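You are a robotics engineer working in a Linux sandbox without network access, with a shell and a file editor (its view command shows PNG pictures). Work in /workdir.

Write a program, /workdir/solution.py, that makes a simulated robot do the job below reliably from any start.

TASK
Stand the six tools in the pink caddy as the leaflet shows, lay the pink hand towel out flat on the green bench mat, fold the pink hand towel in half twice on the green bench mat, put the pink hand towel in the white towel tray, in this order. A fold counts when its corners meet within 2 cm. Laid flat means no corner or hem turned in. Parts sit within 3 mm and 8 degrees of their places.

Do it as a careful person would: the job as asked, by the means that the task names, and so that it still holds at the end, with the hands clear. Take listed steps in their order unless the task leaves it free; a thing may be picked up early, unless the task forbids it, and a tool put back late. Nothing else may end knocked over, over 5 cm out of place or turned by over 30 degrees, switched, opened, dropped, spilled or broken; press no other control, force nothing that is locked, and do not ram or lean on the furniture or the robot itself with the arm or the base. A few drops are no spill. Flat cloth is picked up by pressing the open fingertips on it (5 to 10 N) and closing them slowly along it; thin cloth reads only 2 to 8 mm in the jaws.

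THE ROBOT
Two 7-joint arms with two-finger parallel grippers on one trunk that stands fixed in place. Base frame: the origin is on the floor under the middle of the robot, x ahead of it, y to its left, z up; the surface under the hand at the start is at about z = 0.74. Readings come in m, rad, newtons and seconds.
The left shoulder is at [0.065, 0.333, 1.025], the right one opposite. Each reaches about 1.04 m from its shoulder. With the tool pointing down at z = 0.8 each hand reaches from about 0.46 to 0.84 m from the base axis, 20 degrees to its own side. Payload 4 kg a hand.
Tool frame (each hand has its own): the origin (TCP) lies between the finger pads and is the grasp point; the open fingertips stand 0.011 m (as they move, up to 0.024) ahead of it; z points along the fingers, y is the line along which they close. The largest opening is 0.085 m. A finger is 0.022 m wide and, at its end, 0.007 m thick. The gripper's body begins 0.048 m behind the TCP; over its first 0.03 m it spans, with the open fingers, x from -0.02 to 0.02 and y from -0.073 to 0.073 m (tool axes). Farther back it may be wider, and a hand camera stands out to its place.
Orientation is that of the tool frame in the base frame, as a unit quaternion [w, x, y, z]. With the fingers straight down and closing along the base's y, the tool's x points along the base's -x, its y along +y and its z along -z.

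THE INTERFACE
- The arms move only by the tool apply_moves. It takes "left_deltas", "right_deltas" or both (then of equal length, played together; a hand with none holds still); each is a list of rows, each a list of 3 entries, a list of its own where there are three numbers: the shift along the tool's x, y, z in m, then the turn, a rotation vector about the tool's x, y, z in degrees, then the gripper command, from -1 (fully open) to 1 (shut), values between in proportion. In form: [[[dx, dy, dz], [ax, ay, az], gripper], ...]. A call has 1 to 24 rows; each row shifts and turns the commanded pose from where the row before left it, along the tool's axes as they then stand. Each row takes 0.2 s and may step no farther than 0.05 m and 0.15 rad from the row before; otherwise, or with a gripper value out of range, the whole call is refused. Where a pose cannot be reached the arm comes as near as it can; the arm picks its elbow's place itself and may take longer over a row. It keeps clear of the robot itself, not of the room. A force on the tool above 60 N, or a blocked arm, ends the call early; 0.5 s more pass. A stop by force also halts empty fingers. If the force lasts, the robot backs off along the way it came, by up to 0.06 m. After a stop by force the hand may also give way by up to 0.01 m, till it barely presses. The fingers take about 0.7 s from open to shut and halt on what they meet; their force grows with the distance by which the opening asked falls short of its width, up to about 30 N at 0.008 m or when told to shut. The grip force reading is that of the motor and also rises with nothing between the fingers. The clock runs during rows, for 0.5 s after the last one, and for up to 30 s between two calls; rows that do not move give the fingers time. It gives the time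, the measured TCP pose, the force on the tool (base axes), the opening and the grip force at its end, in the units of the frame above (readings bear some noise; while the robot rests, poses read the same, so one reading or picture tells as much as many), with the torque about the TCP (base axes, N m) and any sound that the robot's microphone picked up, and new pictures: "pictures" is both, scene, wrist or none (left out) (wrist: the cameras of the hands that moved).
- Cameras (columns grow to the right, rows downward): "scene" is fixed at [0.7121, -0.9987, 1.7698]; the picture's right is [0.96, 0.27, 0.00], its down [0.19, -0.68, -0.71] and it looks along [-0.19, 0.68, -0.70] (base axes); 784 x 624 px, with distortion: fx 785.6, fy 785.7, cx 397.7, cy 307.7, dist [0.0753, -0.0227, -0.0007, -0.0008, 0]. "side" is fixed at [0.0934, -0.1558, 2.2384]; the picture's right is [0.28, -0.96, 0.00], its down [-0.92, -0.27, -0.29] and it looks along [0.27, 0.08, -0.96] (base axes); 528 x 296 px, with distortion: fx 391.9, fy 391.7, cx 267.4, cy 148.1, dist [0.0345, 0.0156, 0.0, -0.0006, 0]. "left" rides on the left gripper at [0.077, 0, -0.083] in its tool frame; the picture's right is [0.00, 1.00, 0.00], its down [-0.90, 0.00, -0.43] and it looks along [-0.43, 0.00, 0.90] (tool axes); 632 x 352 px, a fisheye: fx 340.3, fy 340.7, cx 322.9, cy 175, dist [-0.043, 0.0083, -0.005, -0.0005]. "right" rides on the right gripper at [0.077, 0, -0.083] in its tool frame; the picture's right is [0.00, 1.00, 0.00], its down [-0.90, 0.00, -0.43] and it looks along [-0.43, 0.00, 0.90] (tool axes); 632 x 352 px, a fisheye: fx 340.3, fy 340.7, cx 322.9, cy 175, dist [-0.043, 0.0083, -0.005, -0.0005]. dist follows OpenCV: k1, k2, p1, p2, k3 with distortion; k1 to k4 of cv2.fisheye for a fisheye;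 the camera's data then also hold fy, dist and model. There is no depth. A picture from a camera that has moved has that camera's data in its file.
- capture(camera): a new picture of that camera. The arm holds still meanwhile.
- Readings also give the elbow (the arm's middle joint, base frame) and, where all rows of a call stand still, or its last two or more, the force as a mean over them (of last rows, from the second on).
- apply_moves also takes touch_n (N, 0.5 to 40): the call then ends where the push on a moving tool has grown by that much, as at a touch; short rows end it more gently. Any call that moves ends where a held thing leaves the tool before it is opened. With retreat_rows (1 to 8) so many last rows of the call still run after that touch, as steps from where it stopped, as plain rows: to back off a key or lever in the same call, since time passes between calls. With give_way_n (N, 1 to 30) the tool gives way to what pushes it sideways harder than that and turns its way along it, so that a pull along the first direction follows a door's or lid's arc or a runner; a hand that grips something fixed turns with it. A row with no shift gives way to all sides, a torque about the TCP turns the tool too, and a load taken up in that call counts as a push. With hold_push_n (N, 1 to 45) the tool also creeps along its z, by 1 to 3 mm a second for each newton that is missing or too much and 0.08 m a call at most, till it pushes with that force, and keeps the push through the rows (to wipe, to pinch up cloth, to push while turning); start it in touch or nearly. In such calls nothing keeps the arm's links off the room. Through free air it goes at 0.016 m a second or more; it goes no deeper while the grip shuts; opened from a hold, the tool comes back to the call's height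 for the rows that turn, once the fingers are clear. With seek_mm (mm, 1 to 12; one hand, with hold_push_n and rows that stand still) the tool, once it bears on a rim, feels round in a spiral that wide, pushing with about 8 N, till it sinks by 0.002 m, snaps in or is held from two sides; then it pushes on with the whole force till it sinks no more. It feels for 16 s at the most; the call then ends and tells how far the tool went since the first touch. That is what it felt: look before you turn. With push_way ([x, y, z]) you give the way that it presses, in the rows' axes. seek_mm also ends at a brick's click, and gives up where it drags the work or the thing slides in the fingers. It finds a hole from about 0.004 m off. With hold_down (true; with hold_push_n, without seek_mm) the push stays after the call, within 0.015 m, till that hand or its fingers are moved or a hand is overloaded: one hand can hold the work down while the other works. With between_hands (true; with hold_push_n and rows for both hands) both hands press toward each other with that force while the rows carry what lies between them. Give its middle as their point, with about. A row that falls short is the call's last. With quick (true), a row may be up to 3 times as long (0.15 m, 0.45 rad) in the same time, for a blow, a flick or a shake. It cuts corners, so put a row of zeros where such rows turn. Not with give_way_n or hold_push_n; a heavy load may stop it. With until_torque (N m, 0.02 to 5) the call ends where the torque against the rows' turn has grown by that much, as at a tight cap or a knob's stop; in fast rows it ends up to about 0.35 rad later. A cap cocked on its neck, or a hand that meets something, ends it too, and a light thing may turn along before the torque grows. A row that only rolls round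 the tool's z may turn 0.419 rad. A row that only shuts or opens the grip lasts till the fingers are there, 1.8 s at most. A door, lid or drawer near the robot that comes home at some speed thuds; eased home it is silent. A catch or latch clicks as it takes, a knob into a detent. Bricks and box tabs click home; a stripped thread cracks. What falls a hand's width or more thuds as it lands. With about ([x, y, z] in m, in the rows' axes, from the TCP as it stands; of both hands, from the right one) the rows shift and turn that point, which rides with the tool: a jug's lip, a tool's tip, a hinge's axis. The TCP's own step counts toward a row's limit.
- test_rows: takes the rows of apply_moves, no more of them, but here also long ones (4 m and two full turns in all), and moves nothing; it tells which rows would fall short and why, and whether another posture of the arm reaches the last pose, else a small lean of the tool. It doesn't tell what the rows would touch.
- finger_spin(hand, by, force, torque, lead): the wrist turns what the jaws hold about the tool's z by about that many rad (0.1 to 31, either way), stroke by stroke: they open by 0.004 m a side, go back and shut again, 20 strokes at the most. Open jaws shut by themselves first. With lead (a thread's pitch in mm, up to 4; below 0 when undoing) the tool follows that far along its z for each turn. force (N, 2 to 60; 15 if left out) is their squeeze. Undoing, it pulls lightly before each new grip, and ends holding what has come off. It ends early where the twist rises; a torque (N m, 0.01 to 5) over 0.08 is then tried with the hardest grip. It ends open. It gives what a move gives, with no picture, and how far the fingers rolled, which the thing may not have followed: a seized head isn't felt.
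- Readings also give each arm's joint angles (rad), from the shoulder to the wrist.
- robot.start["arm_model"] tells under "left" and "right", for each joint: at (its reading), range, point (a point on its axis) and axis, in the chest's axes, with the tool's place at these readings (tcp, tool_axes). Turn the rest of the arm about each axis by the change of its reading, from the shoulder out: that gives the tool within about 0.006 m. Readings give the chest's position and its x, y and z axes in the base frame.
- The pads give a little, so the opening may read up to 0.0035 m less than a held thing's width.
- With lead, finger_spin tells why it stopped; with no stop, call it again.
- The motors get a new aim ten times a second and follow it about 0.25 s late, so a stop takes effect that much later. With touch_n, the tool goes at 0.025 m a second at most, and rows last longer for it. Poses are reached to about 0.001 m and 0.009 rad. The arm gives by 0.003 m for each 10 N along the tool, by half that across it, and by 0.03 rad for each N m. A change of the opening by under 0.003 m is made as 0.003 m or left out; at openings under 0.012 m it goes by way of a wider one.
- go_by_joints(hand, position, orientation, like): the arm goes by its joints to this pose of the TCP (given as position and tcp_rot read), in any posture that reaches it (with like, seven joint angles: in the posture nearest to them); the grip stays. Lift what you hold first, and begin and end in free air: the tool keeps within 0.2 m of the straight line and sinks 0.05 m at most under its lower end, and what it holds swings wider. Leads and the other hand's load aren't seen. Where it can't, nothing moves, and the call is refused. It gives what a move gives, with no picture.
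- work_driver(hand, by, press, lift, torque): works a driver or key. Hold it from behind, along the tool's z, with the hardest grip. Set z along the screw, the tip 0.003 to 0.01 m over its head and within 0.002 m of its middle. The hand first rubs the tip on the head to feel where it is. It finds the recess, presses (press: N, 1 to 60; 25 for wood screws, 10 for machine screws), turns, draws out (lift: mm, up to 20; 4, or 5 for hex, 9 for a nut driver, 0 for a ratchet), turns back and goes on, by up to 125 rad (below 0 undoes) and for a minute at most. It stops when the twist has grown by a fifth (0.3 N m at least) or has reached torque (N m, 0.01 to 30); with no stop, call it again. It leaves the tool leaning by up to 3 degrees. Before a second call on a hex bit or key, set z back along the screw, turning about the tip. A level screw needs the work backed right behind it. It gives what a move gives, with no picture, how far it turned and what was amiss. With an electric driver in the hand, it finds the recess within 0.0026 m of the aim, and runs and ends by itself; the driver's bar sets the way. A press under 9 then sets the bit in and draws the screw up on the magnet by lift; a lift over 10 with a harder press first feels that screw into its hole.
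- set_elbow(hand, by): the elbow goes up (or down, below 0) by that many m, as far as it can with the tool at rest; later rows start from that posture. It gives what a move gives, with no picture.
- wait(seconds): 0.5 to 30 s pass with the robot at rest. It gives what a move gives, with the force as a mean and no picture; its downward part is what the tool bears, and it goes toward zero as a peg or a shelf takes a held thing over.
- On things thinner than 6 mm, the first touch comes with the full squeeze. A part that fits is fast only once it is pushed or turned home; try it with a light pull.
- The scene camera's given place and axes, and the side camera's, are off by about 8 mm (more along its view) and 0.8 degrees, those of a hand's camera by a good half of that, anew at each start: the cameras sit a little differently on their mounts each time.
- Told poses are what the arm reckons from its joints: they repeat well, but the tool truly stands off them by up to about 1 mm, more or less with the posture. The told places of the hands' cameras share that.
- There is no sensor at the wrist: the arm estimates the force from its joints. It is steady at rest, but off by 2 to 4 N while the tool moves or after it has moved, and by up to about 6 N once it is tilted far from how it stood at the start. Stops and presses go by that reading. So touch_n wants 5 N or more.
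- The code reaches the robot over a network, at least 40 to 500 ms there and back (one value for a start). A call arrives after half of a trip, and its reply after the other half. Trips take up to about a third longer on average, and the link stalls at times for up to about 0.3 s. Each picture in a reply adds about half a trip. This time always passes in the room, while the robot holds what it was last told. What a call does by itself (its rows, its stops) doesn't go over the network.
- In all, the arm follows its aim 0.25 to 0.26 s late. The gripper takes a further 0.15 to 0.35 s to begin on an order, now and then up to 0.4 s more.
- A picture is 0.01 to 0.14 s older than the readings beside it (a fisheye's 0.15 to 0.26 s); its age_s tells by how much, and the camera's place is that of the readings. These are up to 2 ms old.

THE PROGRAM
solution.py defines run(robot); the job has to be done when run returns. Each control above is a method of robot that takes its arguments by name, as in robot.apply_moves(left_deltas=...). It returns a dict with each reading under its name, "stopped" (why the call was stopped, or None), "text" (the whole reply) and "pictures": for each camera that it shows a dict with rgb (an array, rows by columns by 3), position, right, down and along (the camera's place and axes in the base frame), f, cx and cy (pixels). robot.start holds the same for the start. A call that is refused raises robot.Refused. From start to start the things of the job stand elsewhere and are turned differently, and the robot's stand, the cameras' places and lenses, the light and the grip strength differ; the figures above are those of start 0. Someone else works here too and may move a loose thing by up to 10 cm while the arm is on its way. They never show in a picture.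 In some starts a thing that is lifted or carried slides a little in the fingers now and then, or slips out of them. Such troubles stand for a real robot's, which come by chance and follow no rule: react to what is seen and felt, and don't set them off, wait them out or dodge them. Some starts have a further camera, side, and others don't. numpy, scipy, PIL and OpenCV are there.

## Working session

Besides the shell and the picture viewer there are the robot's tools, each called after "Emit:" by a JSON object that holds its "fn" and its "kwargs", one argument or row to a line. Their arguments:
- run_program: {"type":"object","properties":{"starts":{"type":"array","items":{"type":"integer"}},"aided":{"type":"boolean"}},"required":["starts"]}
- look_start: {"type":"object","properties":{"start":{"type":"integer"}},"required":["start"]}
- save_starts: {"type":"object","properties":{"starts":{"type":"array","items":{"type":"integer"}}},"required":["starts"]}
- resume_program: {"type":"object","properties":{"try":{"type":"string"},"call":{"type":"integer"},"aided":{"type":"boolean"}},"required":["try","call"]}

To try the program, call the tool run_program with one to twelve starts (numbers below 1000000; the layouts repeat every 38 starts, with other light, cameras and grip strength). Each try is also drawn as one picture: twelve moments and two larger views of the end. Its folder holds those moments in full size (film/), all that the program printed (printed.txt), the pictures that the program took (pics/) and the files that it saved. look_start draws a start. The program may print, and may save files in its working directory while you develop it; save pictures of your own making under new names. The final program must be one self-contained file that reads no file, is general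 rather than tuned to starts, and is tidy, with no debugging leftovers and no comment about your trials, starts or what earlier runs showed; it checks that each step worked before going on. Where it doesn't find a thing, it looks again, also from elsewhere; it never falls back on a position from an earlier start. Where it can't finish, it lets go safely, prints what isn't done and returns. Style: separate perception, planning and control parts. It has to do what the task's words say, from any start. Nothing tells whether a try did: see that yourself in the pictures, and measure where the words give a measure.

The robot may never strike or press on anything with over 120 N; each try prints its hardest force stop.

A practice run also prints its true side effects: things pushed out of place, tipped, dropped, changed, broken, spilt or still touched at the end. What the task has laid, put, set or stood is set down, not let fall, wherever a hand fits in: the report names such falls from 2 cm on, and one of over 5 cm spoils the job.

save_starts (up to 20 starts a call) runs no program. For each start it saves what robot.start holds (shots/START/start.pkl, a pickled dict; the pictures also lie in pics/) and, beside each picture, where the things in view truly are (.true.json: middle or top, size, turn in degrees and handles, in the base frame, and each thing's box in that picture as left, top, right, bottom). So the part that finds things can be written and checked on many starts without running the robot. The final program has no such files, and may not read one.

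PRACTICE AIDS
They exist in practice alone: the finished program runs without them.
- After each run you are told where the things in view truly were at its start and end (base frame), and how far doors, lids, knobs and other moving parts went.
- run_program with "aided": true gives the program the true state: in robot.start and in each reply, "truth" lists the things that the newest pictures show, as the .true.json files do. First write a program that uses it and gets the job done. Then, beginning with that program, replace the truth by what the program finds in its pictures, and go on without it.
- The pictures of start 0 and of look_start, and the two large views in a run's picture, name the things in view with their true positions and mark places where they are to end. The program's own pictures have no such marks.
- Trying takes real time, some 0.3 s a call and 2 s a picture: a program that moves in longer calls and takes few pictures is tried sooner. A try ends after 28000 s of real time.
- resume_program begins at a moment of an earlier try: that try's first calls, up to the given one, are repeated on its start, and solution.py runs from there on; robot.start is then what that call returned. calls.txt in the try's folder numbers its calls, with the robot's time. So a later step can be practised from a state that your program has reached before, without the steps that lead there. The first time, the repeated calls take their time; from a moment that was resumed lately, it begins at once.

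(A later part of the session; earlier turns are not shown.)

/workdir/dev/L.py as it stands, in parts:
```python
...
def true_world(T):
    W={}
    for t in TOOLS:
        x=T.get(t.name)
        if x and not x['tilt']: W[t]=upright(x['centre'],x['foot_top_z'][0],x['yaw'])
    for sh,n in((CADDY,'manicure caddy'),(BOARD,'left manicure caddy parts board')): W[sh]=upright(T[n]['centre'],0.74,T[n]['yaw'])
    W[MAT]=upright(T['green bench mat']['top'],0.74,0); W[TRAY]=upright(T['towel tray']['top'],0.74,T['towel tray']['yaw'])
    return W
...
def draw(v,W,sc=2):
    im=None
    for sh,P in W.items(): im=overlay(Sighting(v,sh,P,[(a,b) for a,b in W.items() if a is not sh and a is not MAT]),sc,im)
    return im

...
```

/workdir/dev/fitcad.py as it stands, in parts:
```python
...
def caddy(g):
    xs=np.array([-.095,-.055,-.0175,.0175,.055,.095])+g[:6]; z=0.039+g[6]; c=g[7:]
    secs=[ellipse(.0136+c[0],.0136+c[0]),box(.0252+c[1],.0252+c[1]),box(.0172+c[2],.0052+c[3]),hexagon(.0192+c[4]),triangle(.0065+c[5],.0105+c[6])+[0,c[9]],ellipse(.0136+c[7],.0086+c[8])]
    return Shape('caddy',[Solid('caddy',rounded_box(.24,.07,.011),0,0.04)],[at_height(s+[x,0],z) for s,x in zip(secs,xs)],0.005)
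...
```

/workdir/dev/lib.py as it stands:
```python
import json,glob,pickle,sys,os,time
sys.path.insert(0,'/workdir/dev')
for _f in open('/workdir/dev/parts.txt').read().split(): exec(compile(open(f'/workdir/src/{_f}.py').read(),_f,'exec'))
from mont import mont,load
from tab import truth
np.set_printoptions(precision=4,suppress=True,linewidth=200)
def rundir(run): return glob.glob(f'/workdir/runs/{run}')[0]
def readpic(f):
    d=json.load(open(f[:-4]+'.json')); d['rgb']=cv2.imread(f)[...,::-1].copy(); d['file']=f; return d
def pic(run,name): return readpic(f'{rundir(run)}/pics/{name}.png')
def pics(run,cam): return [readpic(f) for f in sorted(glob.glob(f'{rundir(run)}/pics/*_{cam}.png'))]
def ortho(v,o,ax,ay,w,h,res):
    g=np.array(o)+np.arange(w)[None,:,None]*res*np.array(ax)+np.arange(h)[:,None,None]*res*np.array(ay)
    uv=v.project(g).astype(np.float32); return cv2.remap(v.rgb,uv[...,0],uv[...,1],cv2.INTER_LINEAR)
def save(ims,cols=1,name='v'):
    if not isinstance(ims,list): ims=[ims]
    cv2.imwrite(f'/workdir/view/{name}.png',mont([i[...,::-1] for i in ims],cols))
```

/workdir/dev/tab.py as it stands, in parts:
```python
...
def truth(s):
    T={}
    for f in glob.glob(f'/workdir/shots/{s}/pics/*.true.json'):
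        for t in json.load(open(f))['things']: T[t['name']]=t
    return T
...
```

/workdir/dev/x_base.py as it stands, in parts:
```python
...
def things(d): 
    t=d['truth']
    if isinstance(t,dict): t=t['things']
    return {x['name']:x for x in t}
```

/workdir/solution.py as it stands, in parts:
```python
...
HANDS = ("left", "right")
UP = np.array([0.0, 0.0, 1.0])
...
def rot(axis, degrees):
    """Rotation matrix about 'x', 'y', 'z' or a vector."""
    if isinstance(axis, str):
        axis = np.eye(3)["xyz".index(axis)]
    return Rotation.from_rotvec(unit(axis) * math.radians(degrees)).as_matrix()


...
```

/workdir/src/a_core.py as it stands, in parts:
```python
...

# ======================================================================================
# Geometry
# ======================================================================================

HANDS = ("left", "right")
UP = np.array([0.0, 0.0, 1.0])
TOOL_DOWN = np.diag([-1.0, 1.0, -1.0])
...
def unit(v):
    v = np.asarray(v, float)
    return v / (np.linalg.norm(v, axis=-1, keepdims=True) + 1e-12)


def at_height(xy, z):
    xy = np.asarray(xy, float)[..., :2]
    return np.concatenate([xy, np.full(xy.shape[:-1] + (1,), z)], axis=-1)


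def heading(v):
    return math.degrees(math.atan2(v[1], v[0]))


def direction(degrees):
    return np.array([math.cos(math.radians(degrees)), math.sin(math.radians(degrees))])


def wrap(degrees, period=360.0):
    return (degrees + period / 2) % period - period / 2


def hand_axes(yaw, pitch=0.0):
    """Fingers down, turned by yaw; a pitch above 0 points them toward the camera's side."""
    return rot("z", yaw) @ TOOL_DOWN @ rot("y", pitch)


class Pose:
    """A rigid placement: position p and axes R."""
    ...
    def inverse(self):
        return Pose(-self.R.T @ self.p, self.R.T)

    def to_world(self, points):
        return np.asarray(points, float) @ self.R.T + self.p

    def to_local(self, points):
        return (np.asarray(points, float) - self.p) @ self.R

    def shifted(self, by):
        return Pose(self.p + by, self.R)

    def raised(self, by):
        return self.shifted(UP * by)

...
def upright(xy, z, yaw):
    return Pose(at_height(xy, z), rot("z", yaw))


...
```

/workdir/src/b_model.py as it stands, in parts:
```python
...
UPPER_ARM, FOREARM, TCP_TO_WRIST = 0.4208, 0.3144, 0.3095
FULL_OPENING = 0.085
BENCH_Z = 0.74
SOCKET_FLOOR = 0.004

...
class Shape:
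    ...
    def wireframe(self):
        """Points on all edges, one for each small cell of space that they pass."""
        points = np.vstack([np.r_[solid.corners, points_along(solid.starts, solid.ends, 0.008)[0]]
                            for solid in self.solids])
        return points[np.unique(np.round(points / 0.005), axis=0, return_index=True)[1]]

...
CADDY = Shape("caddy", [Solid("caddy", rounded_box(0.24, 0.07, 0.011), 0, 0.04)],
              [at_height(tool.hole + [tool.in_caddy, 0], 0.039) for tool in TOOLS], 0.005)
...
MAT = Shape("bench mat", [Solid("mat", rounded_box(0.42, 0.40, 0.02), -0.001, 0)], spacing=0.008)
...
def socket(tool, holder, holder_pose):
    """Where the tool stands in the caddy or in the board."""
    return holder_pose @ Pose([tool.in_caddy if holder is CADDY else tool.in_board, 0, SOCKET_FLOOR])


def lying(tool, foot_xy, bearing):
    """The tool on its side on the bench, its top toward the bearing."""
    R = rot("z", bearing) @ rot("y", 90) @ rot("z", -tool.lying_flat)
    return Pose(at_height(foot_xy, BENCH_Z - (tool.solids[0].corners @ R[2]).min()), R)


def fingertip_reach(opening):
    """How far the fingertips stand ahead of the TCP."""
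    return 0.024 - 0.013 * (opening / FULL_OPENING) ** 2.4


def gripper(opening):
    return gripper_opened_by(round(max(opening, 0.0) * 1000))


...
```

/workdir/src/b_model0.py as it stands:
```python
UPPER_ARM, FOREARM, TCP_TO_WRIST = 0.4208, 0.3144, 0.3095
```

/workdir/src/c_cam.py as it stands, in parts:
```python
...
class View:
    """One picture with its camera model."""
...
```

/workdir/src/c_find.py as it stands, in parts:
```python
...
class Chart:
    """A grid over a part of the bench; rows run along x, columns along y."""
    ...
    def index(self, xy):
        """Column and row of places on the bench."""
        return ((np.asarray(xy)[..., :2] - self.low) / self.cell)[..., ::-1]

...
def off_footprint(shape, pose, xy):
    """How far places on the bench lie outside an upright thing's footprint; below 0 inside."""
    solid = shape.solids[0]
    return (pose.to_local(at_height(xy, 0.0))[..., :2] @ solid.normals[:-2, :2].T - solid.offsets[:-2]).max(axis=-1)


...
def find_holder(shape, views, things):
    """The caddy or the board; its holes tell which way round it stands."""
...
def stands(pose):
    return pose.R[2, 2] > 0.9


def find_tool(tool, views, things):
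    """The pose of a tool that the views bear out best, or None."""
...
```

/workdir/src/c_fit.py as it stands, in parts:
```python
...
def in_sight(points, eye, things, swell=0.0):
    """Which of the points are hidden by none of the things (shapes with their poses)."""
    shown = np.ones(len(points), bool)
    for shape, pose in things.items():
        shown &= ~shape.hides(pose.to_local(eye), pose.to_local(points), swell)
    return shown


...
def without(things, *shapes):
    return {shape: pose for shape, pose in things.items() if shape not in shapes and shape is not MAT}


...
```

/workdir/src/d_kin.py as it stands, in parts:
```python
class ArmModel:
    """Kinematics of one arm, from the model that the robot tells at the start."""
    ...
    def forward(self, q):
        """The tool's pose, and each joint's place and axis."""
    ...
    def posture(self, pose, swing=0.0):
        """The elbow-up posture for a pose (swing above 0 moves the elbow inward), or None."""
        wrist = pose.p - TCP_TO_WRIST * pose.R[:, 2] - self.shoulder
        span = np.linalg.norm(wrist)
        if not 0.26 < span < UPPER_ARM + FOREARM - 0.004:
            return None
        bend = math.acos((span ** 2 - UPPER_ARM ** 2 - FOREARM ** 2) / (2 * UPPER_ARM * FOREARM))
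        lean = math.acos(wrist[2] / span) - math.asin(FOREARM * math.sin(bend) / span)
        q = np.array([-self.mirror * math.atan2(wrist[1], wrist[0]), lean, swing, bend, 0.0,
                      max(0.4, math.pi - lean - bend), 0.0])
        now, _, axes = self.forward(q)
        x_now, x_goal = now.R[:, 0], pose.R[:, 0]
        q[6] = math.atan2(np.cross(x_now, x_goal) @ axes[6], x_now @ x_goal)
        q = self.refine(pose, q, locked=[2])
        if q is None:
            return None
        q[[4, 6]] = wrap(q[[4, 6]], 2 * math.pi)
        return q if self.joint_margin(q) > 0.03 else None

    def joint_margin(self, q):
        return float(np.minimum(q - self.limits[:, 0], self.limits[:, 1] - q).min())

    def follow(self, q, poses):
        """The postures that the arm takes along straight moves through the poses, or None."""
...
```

```bash
cd /workdir; python3 - <<'E'
s=open('src/d_kin.py').read()
s='''

# ======================================================================================
# Planning
# ======================================================================================
'''+s
s=s.replace("if not 0.26 < span <","if not 0.245 < span <")
s=s.replace('''    def joint_margin(self, q):''','''    def within_reach(self, pose):
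        """The pose, drawn level toward the shoulder as far as the arm's length demands."""
        wrist = pose.p - TCP_TO_WRIST * pose.R[:, 2] - self.shoulder
        room = math.sqrt(max((UPPER_ARM + FOREARM - 0.012) ** 2 - wrist[2] ** 2, 0.0))
        return pose.shifted(unit(wrist * [1, 1, 0]) * min(0.0, room - np.linalg.norm(wrist[:2])))

    def balls(self, q):
        """Centres and radii of balls that cover the arm down to the gripper."""
        tool, points, _ = self.forward(q)
        knots = np.array([points[1], points[3], points[5], tool.to_world([0, 0, -0.2])])
        along = np.linspace(0, 3, 19)
        centres = np.stack([np.interp(along, range(4), knots[:, k]) for k in range(3)], axis=1)
        return centres, np.interp(along, [0, 0.3, 0.7, 1, 1.3, 1.7, 2, 2.5, 3],
                                  [0.075, 0.055, 0.055, 0.075, 0.052, 0.05, 0.068, 0.052, 0.047])

    def joint_margin(self, q):''')
open('src/d_kin.py','w').write(s)
E
cat > src/d_plan.py <<'E'


# ---------------------------------------------------------------- keeping clear

AMPLE = 0.03
ORIGIN = Pose(np.zeros(3))


def lowest(load, pose):
    """The height of the lowest point of a load (shapes with their poses in the hand's frame)."""
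    return min((pose @ place).to_world(shape.wireframe)[:, 2].min() for shape, place in load.items())


def gap_between(shape, pose, other, other_pose):
    """The least distance between two things, up to AMPLE."""
    relative = other_pose.inverse() @ pose
    points = relative.to_world(shape.wireframe)
    low, high = other.wireframe.min(axis=0) - 0.05, other.wireframe.max(axis=0) + 0.05
    points = points[((points > low) & (points < high)).all(axis=1)]
    if not len(points):
        return AMPLE
    return min(AMPLE, other.gaps(points).min(), shape.gaps(relative.to_local(other.wireframe)).min())


class Surroundings:
    """What one arm has to keep clear of: things, furniture and the other arm."""

    def __init__(self, arm, things, other_arm, other_joints):
        self.arm, self.mat, self.things = arm, things[MAT], without(things)
        self.other_balls = other_arm.balls(other_joints)
        self.other_hand = other_arm.forward(other_joints)[0]

    @property
    def ceiling(self):
        """The height above which nothing on the bench is in the way."""
        tops = [pose.to_world(shape.wireframe)[:, 2].max() for shape, pose in self.things.items()]
        return max(tops + [BENCH_Z + 0.07]) + 0.03

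    def fixed_gap(self, points, radii=0.0):
        return min((FURNITURE.gaps(self.mat.to_local(points)) - radii).min(), (ROBOT_STAND.gaps(points) - radii).min())

    def gap(self, pose, load, q=None, ignore=()):
        """The least distance from the hand and its load, and with q from the arm, to anything."""
        gaps = [AMPLE]
        for shape, place in load.items():
            gaps.append(self.fixed_gap((pose @ place).to_world(shape.wireframe)))
            gaps += [gap_between(shape, pose @ place, *thing) for thing in self.things.items() if thing[0] not in ignore]
            gaps.append(gap_between(shape, pose @ place, gripper(FULL_OPENING), self.other_hand))
        if q is not None:
            centres, radii = self.arm.balls(q)
            gaps += [self.fixed_gap(centres[4:], radii[4:]), gap_of_balls((centres, radii), self.other_balls)]
        return min(gaps)

    def leaflet_gap(self, pose, load):
        return min(LEAFLET_SPACE.gaps(self.mat.to_local((pose @ place).to_world(shape.wireframe))).min()
                   for shape, place in load.items())

    def ascent(self, pose, load, extra=0.0):
        """Poses that lead from this one up to where the hand and its load pass over everything."""
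        rise = self.ceiling + extra - lowest(load, pose)
        heights = np.linspace(0, rise, math.ceil(rise / 0.025) + 1)[1:] if rise > 0.005 else []
        return [self.arm.within_reach(pose.raised(height)) for height in heights]


def gap_of_balls(first, second):
    distances = np.linalg.norm(first[0][:, None] - second[0][None], axis=-1)
    return (distances - first[1][:, None] - second[1][None]).min()


@dataclass
class Route:
    """Straight moves up, a swing of the joints to a pose above the goal, straight moves down."""
    up: list
    over: Pose
    posture: np.ndarray
    down: list
    gap: float


def plan_route(around, start, q, goal, load):
    """The clearest way from the start, with the joints at q, to the goal; None if there is none."""
    arm, best = around.arm, None
    for swing, extra in itertools.product((0.0, 0.5, -0.5), (0.0, 0.04, 0.1)):
        up, down = around.ascent(start, load, extra), ([goal] + around.ascent(goal, load, extra))[::-1]
        lifted, posture = [q] + (arm.follow(q, up) or []), arm.posture(down[0], swing)
        if posture is None or arm.follow(posture, down[1:]) is None:
            continue
        count = math.ceil(np.abs(posture - lifted[-1]).max() / 0.15) + 2
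        gap = AMPLE
        for q_now in np.linspace(lifted[-1], posture, count)[1:]:
            pose = arm.forward(q_now)[0]
            gap = min(gap, around.gap(pose, load, q_now), lowest(load, pose) - BENCH_Z - 0.05,
                      max(around.leaflet_gap(pose, load), 0.0) + 0.008)
        if best is None or gap > best.gap + 0.003:
            best = Route(up, down[0], posture, down[1:], gap)
        if gap > 0.012:
            break
    return best


def plan_look(around, camera, target, yaw, height, pitch=0.0):
    """A hand pose from which its camera sees the target from so high, clear of the fingers."""
    load = {gripper(FULL_OPENING): ORIGIN}
    toward_middle = unit(around.mat.p + [-0.1, 0.1, 0] - at_height(target, BENCH_Z))
    for retreat, lean in itertools.product((0.0, 0.04, 0.08, 0.14, 0.22), (0, 10, -10, 20)):
        R = hand_axes(yaw, pitch + lean)
        ray = R @ rot("y", -17) @ UP
        pose = Pose(at_height(target, BENCH_Z) + ray * height / ray[2] - R @ camera.p + retreat * toward_middle, R)
        pose = pose.raised(max(0.0, around.ceiling - lowest(load, pose)))
        q = around.arm.posture(pose)
        if q is not None and around.arm.joint_margin(q) > 0.1 and q[3] > 0.3:
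            if min(around.gap(pose, load, q), around.leaflet_gap(pose, load) + 0.01) > 0.02:
                return pose
    return None


# ---------------------------------------------------------------- gripping and standing tools

PLAY = 0.014


def grip_on(tool, pose, turn, pitch):
    """The hand's pose for a grip on the tool, and the width between the pads."""
    R = hand_axes(turn, pitch)
    across = next(solid for solid in tool.solids if solid.z1 > tool.grip_height).section @ R[:2, 1]
    width = np.ptp(across)
    tips = np.array([[x, y, fingertip_reach(width)] for x in (-0.011, 0.011) for y in (-width / 2, width / 2)])
    hand = pose @ Pose(R[:, 1] * (across.max() + across.min()) / 2 + UP * (tool.grip_height - (tips @ R[2]).min()), R)
    return hand.raised(max(0.0, BENCH_Z + 0.001 - hand.to_world(tips)[:, 2].min())), width


def approach_merit(around, pose, opening, straight, watched, eye):
    """How good it is to come down to this pose: room on the way, and a free view of the watched points.

    The last stretch, as long as straight, has to be plumb. None if the pose will not do.
    """
    arm, load = around.arm, {gripper(opening): ORIGIN}
    q = arm.posture(pose)
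    if q is None or arm.joint_margin(q) < 0.12:
        return None
    if np.linalg.norm(arm.within_reach(pose.raised(straight)).p[:2] - pose.p[:2]) > 1e-4:
        return None
    behind_fingers = pose.to_world(gripper(opening).wireframe[gripper(opening).wireframe[:, 2] < -0.02])
    low_things = [shape for shape in (CADDY, BOARD) if shape in around.things]
    touch = min([gap_between(gripper(opening), pose, shape, around.things[shape]) for shape in low_things]
                + [behind_fingers[:, 2].min() - BENCH_Z - 0.003])
    gap = around.gap(pose, load, q, ignore=low_things)
    if min(gap, touch) < 0.0015:
        return None
    way = around.ascent(pose, load, 0.04)
    if arm.follow(q, way) is None:
        return None
    gap = min([gap] + [around.gap(step, load, ignore=low_things) for step in way[:4]])
    tall_things = without(around.things, *low_things)
    seen = in_sight(watched, pose.raised(straight).to_world(eye), tall_things).mean()
    return min(gap, 0.012) + 0.008 * seen + 0.2 * min(around.leaflet_gap(pose, load), 0.0) if gap > 0.0015 else None


BEST_MERIT = 0.02


def placing_merit(around, tool, held, width, turn, eye):
    seat = socket(tool, CADDY, around.things[CADDY])
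    rim = seat.to_world(at_height(tool.hole, CADDY.height - SOCKET_FLOOR))
    hand = seat @ Pose(np.zeros(3), rot("z", turn)) @ held.inverse()
    return approach_merit(around, hand, width + PLAY, CADDY.height + 0.008, rim, eye)


@dataclass
class Transfer:
    """How to grip a tool (turn and pitch against it), and its turn in the caddy."""
    turn: float
    pitch: float
    seat_turn: float
    merit: float


def plan_transfer(around, tool, pose, eye):
    """The grip that serves best both for picking the tool and for standing it in the caddy, or None."""
    best = None
    body = pose.to_world(np.outer(np.linspace(0.4, 1.0, 6), UP * tool.height))
    for tilt in range(0, 57, 8):
        if best and best.merit > 2 * BEST_MERIT - 0.0004 * tilt - 0.002:
            break
        placings = {}
        for flat, side, pitch in itertools.product(tool.flats if stands(pose) else [tool.lying_flat], (0, 180), {tilt, -tilt}):
            hand, width = grip_on(tool, pose, flat + side, pitch)
            picking = approach_merit(around, hand, width + PLAY, 0.03, body, eye) if hand.R[2, 2] < -0.5 else None
            for turn in range(0, 360, tool.symmetry) if picking is not None else ():
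                key = ((flat + side + turn) % 360, pitch)
                if key not in placings:
                    placings[key] = placing_merit(around, tool, hand.inverse() @ pose, width, turn, eye)
                if placings[key] is not None:
                    twist = abs(wrap(around.things[CADDY].yaw + turn - pose.yaw))
                    merit = picking + placings[key] - 0.0004 * tilt - 0.00001 * twist
                    if best is None or merit > best.merit:
                        best = Transfer(flat + side, pitch, turn, merit)
    return best
E
echo "a_core b_model c_cam c_fit c_find d_kin d_plan" > dev/parts.txt
cat > dev/t3.py <<'E'
exec(open('/workdir/dev/L.py').read())
print(len(gripper(.03).wireframe),[len(t.wireframe) for t in TOOLS+[CADDY,BOARD]])
eye=np.array([0.077,0,-0.083])
for s in (map(int,sys.argv[1:]) if sys.argv[1:] else range(28)):
    T=truth(s); W=true_world(T); D=load(s); A={h:ArmModel(D,h) for h in HANDS}
    for t in TOOLS:
        x=T.get(t.name)
        if x and x['tilt']:
            b={10:-15,18:-90,23:180}[s]; W[t]=lying(t,np.array(x['centre'][:2])-direction(b)*.04,b)
    qr=A['right'].posture(Pose(W[MAT].p+[-0.08,-0.3,0.3],hand_axes(180)))
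    o=f"{s}"; t0=time.time()
    for t in TOOLS:
        if t not in W: o+=' ?'; continue
        ar=Surroundings(A['left'],{k:v for k,v in W.items() if k is not t},A['right'],qr)
        p=plan_transfer(ar,t,W[t],eye)
        o+=f" | {t.name.split()[-1]} "+('NONE' if p is None else f"p{p.pitch} m{p.merit*1e3:.0f}")
        W[t]=socket(t,CADDY,W[CADDY])
    print(o,f"{time.time()-t0:.1f}s",flush=True)
E
python3 dev/t3.py
```

```text
790 [152, 60, 178, 42, 180, 63, 252, 220]
0 | bottle p0 m35 | block p0 m40 | brush p-8 m33 | file p8 m34 | stick p0 m39 | pen p0 m38 1.0s
1 | bottle p0 m40 | block p0 m39 | brush p0 m40 | file p8 m34 | stick p8 m37 | pen p0 m38 1.1s
2 | bottle p0 m40 | block p0 m37 | brush p0 m39 | file p8 m34 | stick p0 m39 | pen p0 m38 0.9s
3 | bottle p16 m34 | block p-8 m36 | brush p0 m40 | file p8 m34 | stick p0 m39 | pen p0 m38 1.5s
4 | bottle p0 m40 | block p0 m39 | brush p-8 m34 | file p8 m34 | stick p0 m38 | pen p0 m38 1.3s
5 | bottle p0 m40 | block p0 m39 | brush p-8 m34 | file p8 m34 | stick p0 m39 | pen p0 m38 1.1s
6 | bottle p0 m36 | block p0 m40 | brush p0 m40 | file p8 m34 | stick p0 m39 | pen p0 m38 1.0s
7 | bottle p0 m39 | block p0 m39 | brush p0 m40 | file p8 m34 | stick p0 m39 | pen p0 m38 0.9s
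8 | bottle p0 m34 | block p0 m39 | brush p0 m40 | file p8 m34 | stick p0 m39 | pen p0 m38 1.5s
9 | bottle p0 m40 | block p0 m39 | brush p0 m40 | file p8 m34 | stick p0 m38 | pen p0 m38 0.8s
10 | bottle NONE | block p0 m40 | brush p-8 m35 | file p8 m34 | stick p0 m39 | pen p0 m38 1.0s
11 | bottle p0 m40 | block p0 m40 | brush p0 m40 | file p8 m34 | stick p0 m39 | pen p0 m38 0.7s
12 | bottle p0 m40 | block p0 m40 | brush p0 m40 | file p8 m34 | stick p0 m39 | pen p0 m38 0.9s
13 | bottle p0 m36 | block p0 m39 | brush p0 m40 | file p8 m34 | stick p0 m38 | pen p0 m38 0.8s
14 | bottle p0 m40 | block p0 m40 | brush p0 m40 | file p8 m34 | stick p0 m39 | pen p0 m38 0.9s
15 | bottle p0 m40 | block p0 m40 | brush p0 m38 | file p8 m34 | stick p0 m39 | pen p0 m38 0.9s
16 | bottle p0 m40 | block p0 m38 | brush p0 m40 | file p8 m34 | stick p0 m39 | pen p0 m38 0.8s
17 | bottle p8 m28 | block p0 m40 | brush p0 m40 | file p8 m34 | stick p0 m38 | pen p0 m38 1.2s
18 | bottle p-48 m21 | block p0 m39 | brush p0 m40 | file p8 m34 | stick p16 m32 | pen p8 m35 1.0s
19 | bottle p0 m36 | block p0 m40 | brush p0 m40 | file p8 m34 | stick p0 m39 | pen p0 m38 0.8s
20 | bottle p0 m34 | block p-8 m28 | brush p0 m40 | file p8 m34 | stick p8 m29 | pen p0 m38 1.1s
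21 | bottle p0 m40 | block p0 m40 | brush p0 m40 | file p8 m34 | stick p0 m39 | pen p0 m38 1.0s
22 | bottle p0 m40 | block p0 m39 | brush p0 m40 | file p8 m34 | stick p0 m39 | pen p0 m38 0.7s
23 | bottle NONE | block p0 m40 | brush p0 m40 | file p8 m34 | stick p0 m38 | pen p0 m38 0.4s
24 | bottle p0 m40 | block p-8 m27 | brush p0 m40 | file p8 m34 | stick p-8 m27 | pen p0 m35 1.3s
25 | bottle p0 m38 | block p0 m40 | brush p-8 m34 | file p8 m34 | stick p0 m38 | pen p0 m38 0.9s
26 | bottle p0 m40 | block p0 m40 | brush p8 m34 | file p8 m34 | stick p0 m38 | pen p0 m36 0.6s
27 | bottle p-8 m37 | block p0 m37 | brush p-8 m35 | file p8 m34 | stick p0 m38 | pen p0 m38 1.6s
```

```bash
cd /workdir; sed -i 's/for tilt in range(0, 57, 8):/for tilt in range(0, 73, 8):/' src/d_plan.py; sed -i 's/b={10:-15,18:-90,23:180}\[s\]/b=0/' dev/t3.py; python3 dev/t3.py 10 18 23; cat > dev/t1.py <<'E'
exec(open('/workdir/dev/L.py').read())
ims=[]
for s in (10,18,23):
    T=truth(s); W=true_world(T); v=View(load(s)['pictures']['left']); th={MAT:W[MAT]}
    th[BOARD]=find_holder(BOARD,[v],th); th[CADDY]=find_holder(CADDY,[v],th)
    P=find_tool(TOOLS[0],[v],th); print(s,T[TOOLS[0].name],P and (P.to_world([0,0,.04]),P.R[:,2]))
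    if P: th[TOOLS[0]]=P
    ims.append(draw(v,th,1))
    v=View(load(s)['pictures']['side']); ims.append(ortho(v,np.array(T[TOOLS[0].name]['centre'])+[.17,.3,0],[0,-1,0],[-1,0,0],600,340,.001))
save(ims,2)
E
python3 dev/t1.py
```

```text
790 [152, 60, 178, 42, 180, 63, 252, 220]
10 | bottle NONE | block p0 m40 | brush p-8 m35 | file p8 m34 | stick p0 m39 | pen p0 m38 0.9s
18 | bottle NONE | block p0 m39 | brush p0 m40 | file p8 m34 | stick p16 m32 | pen p8 m35 0.9s
23 | bottle NONE | block p0 m40 | brush p0 m40 | file p8 m34 | stick p0 m38 | pen p0 m38 0.7s
10 {'name': 'almond oil bottle', 'centre': [0.338, 0.382, 0.753], 'size': [0.026, 0.026, 0.08], 'yaw': -105.0, 'tilt': 90, 'foot_top_z': [0.736, 0.769], 'box': [296, -70, 334, -3]} NoneTraceback (most recent call last):
  File "/workdir/dev/t1.py", line 8, in <module>
    ims.append(draw(v,th,1))
               ~~~~^^^^^^^^
  File "<string>", line 19, in draw
  File "<string>", line 14, in overlay
  File "c_fit", line 31, in expected_edges
  File "c_fit", line 19, in in_sight
AttributeError: 'list' object has no attribute 'items'
```

View /workdir/view/v.png

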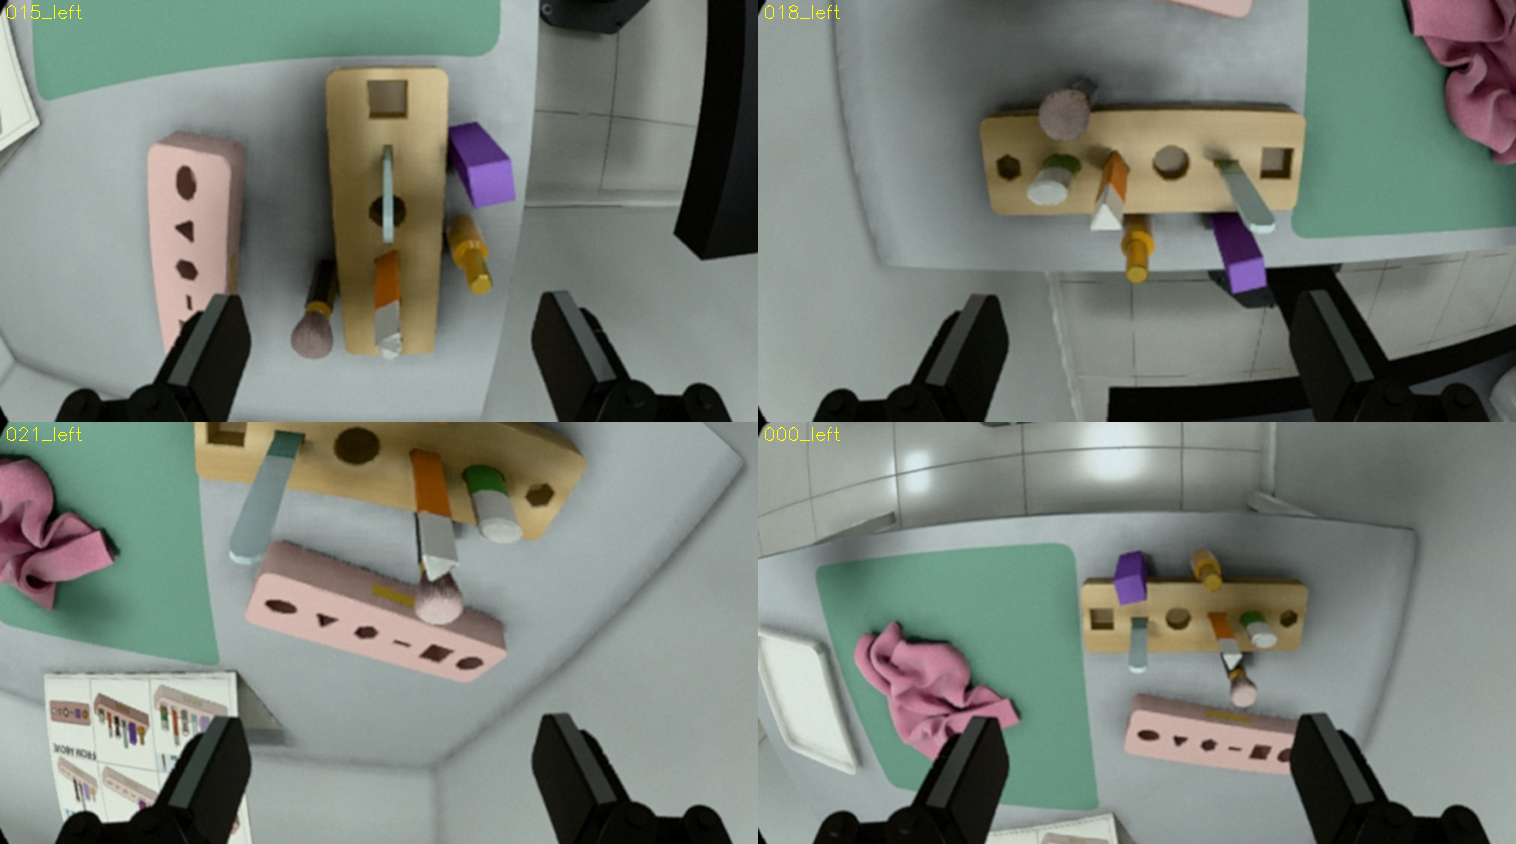

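```bash
cd /workdir; sed -i 's/\[(a,b) for a,b in W.items() if a is not sh and a is not MAT\]/without(W,sh)/' dev/L.py; python3 dev/t1.py
```

```text
10 {'name': 'almond oil bottle', 'centre': [0.338, 0.382, 0.753], 'size': [0.026, 0.026, 0.08], 'yaw': -105.0, 'tilt': 90, 'foot_top_z': [0.736, 0.769], 'box': [296, -70, 334, -3]} None
18 {'name': 'almond oil bottle', 'centre': [0.607, 0.149, 0.753], 'size': [0.026, 0.026, 0.08], 'yaw': -180.0, 'tilt': 90, 'foot_top_z': [0.74, 0.765], 'box': [294, 192, 314, 245]} (array([0.588 , 0.1572, 0.78  ]), array([0., 0., 1.]))
23 {'name': 'almond oil bottle', 'centre': [0.257, 0.461, 0.753], 'size': [0.026, 0.026, 0.08], 'yaw': 90.0, 'tilt': 90, 'foot_top_z': [0.736, 0.769], 'box': [269, -25, 295, 42]} (array([0.2515, 0.46  , 0.753 ]), array([0.9825, 0.1861, 0.    ]))
```

View /workdir/view/v.png

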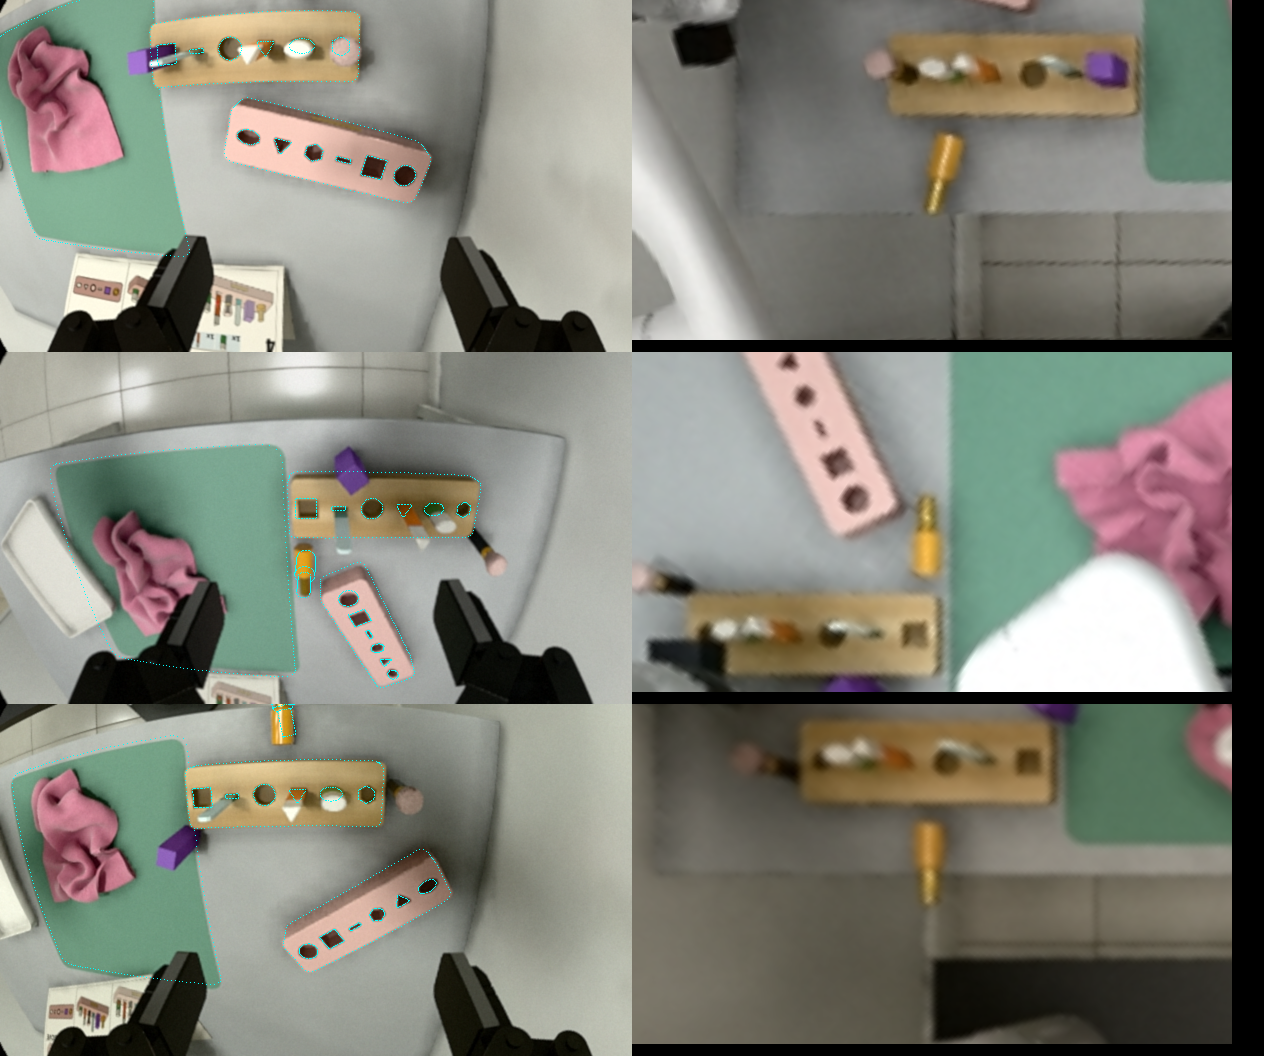

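```bash
cd /workdir; python3 - <<'E'
s=open('src/d_plan.py').read()
a=s.index('# ---------------------------------------------------------------- gripping')
s=s[:a]+'''# ---------------------------------------------------------------- gripping and standing tools

PLAY = 0.014
BEST_MERIT = 0.02


@dataclass
class Grip:
    """The hand's turn and pitch against a tool, and how far from its foot the fingertips end."""
    turn: float
    pitch: float
    height: float

    def on(self, tool, pose):
        """The hand's pose for this grip, and the width between the pads."""
        R = hand_axes(self.turn, self.pitch)
        across = next(solid for solid in tool.solids if solid.z1 > self.height).section @ R[:2, 1]
        width = np.ptp(across)
        tips = np.array([[x, y, fingertip_reach(width)] for x in (-0.011, 0.011) for y in (-width / 2, width / 2)])
        hand = pose @ Pose(R[:, 1] * (across.max() + across.min()) / 2 + UP * (self.height - (tips @ R[2]).min()), R)
        return hand.raised(max(0.0, BENCH_Z + 0.001 - hand.to_world(tips)[:, 2].min())), width


def approach_merit(around, pose, opening, plumb, watched, carried=None):
    """How good it is to come down to this pose: room on the way, and a free view of the watched points.

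    The last stretch, as long as plumb, has to be straight down. None if the pose will not do.
    """
    arm, hand = around.arm, gripper(opening)
    q = arm.posture(pose)
    if q is None or arm.joint_margin(q) < 0.12 or pose.R[2, 2] > -0.25:
        return None
    if np.linalg.norm(arm.within_reach(pose.raised(plumb)).p[:2] - pose.p[:2]) > 1e-4:
        return None
    low_things = [shape for shape in around.things if not isinstance(shape, Tool)]
    behind_fingers = pose.to_world(hand.wireframe[hand.wireframe[:, 2] < -0.02])
    gap = around.gap(pose, {hand: ORIGIN}, q, ignore=low_things)
    if min([gap, behind_fingers[:, 2].min() - BENCH_Z - 0.003]
           + [gap_between(hand, pose, shape, around.things[shape]) for shape in low_things]) < 0.0015:
        return None
    load = {hand: ORIGIN, **(carried or {})}
    way = around.ascent(pose, load, 0.01)
    gap = min([gap] + [around.gap(step, load, ignore=low_things) for step in way[:5]])
    if gap < 0.0015 or arm.follow(q, way) is None:
        return None
    seen = in_sight(watched, pose.raised(plumb).to_world(CAMERA_ON_HAND), without(around.things, *low_things)).mean()
    return min(gap, 0.012) + 0.008 * seen + 0.2 * min(around.leaflet_gap(pose, {hand: ORIGIN}), 0.0)


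def picking_merit(around, tool, pose, grip):
    hand, width = grip.on(tool, pose)
    body = pose.to_world(np.outer(np.linspace(0.4, 1.0, 6), UP * tool.height))
    return approach_merit(around, hand, width + PLAY, 0.03, body)


def seat_in_caddy(tool, caddy, turn):
    return socket(tool, CADDY, caddy) @ Pose(np.zeros(3), rot("z", turn))


def seating_merit(around, tool, held, width, turn):
    seat = seat_in_caddy(tool, around.things[CADDY], turn)
    rim = socket(tool, CADDY, around.things[CADDY]).to_world(at_height(tool.hole, CADDY.height - SOCKET_FLOOR))
    return approach_merit(around, seat @ held.inverse(), width + PLAY, CADDY.height + 0.008, rim, {tool: held})


def plan_seating(around, tool, pose):
    """The grip that serves best both to pick the tool and to stand it in the caddy, and its turn there."""
    best, most = None, -np.inf
    for tilt in range(0 if stands(pose) else 32, 65, 8):
        if most > 2 * BEST_MERIT - 0.0004 * tilt - 0.002:
            break
        seatings = {}
        flats = tool.flats if stands(pose) else [tool.lying_flat]
        for flat, side, pitch in itertools.product(flats, (0, 180), {tilt, -tilt}):
            grip = Grip(flat + side, pitch, tool.grip_height)
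            hand, width = grip.on(tool, pose)
            picking = picking_merit(around, tool, pose, grip)
            for turn in range(0, 360, tool.symmetry) if picking is not None else ():
                key = ((grip.turn + turn) % 360, pitch)
                if key not in seatings:
                    seatings[key] = seating_merit(around, tool, hand.inverse() @ pose, width, turn)
                if seatings[key] is not None:
                    twist = abs(wrap(seat_in_caddy(tool, around.things[CADDY], turn).yaw - pose.yaw)) * stands(pose)
                    merit = picking + seatings[key] - 0.0004 * tilt - 0.00001 * twist
                    if merit > most:
                        best, most = (grip, turn), merit
    return best


def free_spots(things, count):
    """Places on the mat and beside it that are farthest from all things, the freest first."""
    chart = Chart(things[MAT].p[:2] + [-0.13, -0.1], things[MAT].p[:2] + [0.12, 0.5], 0.01)
    room = np.min([off_footprint(shape, pose, chart.xy) if stands(pose)
                   else np.linalg.norm(chart.xy - pose.to_world(UP * shape.height / 2)[:2], axis=-1) - shape.height / 2
                   for shape, pose in without(things).items()], axis=0)
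    spots = []
    while len(spots) < count and room.max() > 0.03:
        spots.append(chart.xy[np.unravel_index(room.argmax(), room.shape)])
        room[np.linalg.norm(chart.xy - spots[-1], axis=-1) < 0.06] = 0
    return spots


def plan_relay(around, tool, pose):
    """For a tool that cannot go to the caddy from where it is: a grip, and a better place to set it down."""
    if stands(pose):
        grips = [Grip(flat + side, pitch, tool.grip_height) for pitch in (0, 16, -16, 32, -32)
                 for flat in tool.flats for side in (0, 180)]
    else:
        grips = [Grip(tool.lying_flat + side, sign * tilt, 0.2 * tool.height) for tilt in (90, 100, 80, 110, 70, 120)
                 for side in (0, 180) for sign in (1, -1)]
    merits = [picking_merit(around, tool, pose, grip) for grip in grips]
    grips = [grip for grip, merit in sorted(((g, m) for g, m in zip(grips, merits) if m is not None),
                                            key=lambda pair: -round(pair[1], 3))][:3]
    for spot in free_spots({**around.things, MAT: around.mat}, 6) if grips else ():
        toward_robot = heading(around.arm.shoulder[:2] - spot)
        for turn in (0, 30, -30, 60, -60, 90, -90, 120, -120):
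            bearing = toward_robot + turn
            rest = (upright(spot, BENCH_Z, bearing) if stands(pose)
                    else lying(tool, spot - direction(bearing) * tool.height / 2, bearing))
            if min(gap_between(tool, rest, *thing) for thing in around.things.items()) < 0.012:
                continue
            grip = next((grip for grip in grips if picking_merit(around, tool, rest, grip) is not None), None)
            if grip and plan_seating(around, tool, rest):
                return grip, rest
    return None
'''
s=s.replace("def plan_look(around, camera, target","def plan_look(around, target").replace("R @ camera.p + retreat","R @ CAMERA_ON_HAND + retreat")
open('src/d_plan.py','w').write(s)
s=open('src/b_model.py').read()
s=s.replace("FULL_OPENING = 0.085\n","FULL_OPENING = 0.085\nCAMERA_ON_HAND = np.array([0.077, 0.0, -0.083])\n")
open('src/b_model.py','w').write(s)
s=open('dev/t3.py').read()
s=s.replace("b=0;","b={10:170,18:0,23:180}[s];").replace('''        p=plan_transfer(ar,t,W[t],eye)
        o+=f" | {t.name.split()[-1]} "+('NONE' if p is None else f"p{p.pitch} m{p.merit*1e3:.0f}")''','''        p=plan_seating(ar,t,W[t])
        o+=f" | {t.name.split()[-1]} "+('NONE' if p is None else f"p{p[0].pitch}")
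        if p is None:
            r=plan_relay(ar,t,W[t]); o+=f" relay {r and (r[0],r[1].p,r[1].R[:,2],plan_seating(ar,t,r[1]))}"''')
open('dev/t3.py','w').write(s)
E
python3 dev/t3.py 10 18 23 3 17 20 24
```

```text
790 [152, 60, 178, 42, 180, 63, 252, 220]
10 | bottle NONE relay (Grip(turn=0, pitch=-90, height=0.016), array([ 0.4351, -0.0694,  0.753 ]), array([-0.678 ,  0.7351,  0.    ]), (Grip(turn=0, pitch=-56, height=0.051), 210)) | block p0 | brush p-8 | file p8 | stick p0 | pen p0 1.4s
18 | bottle NONE relay (Grip(turn=0, pitch=-90, height=0.016), array([ 0.5377, -0.0968,  0.753 ]), array([-0.7422,  0.6701,  0.    ]), (Grip(turn=0, pitch=-40, height=0.051), 0)) | block p0 | brush p0 | file p8 | stick p16 | pen p8 1.2s
23 | bottle NONE relay (Grip(turn=180, pitch=100, height=0.016), array([0.3954, 0.1041, 0.753 ]), array([-0.9362, -0.3516,  0.    ]), (Grip(turn=0, pitch=-56, height=0.051), 210)) | block p0 | brush p0 | file p8 | stick p0 | pen p0 1.7s
3 | bottle p16 | block p-8 | brush p0 | file p8 | stick p0 | pen p0 1.8s
17 | bottle p8 | block p0 | brush p0 | file p8 | stick p0 | pen p0 1.6s
20 | bottle p0 | block p-8 | brush p0 | file p8 | stick p8 | pen p0 1.8s
24 | bottle p0 | block p-8 | brush p0 | file p8 | stick p-8 | pen p0 1.7s
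```

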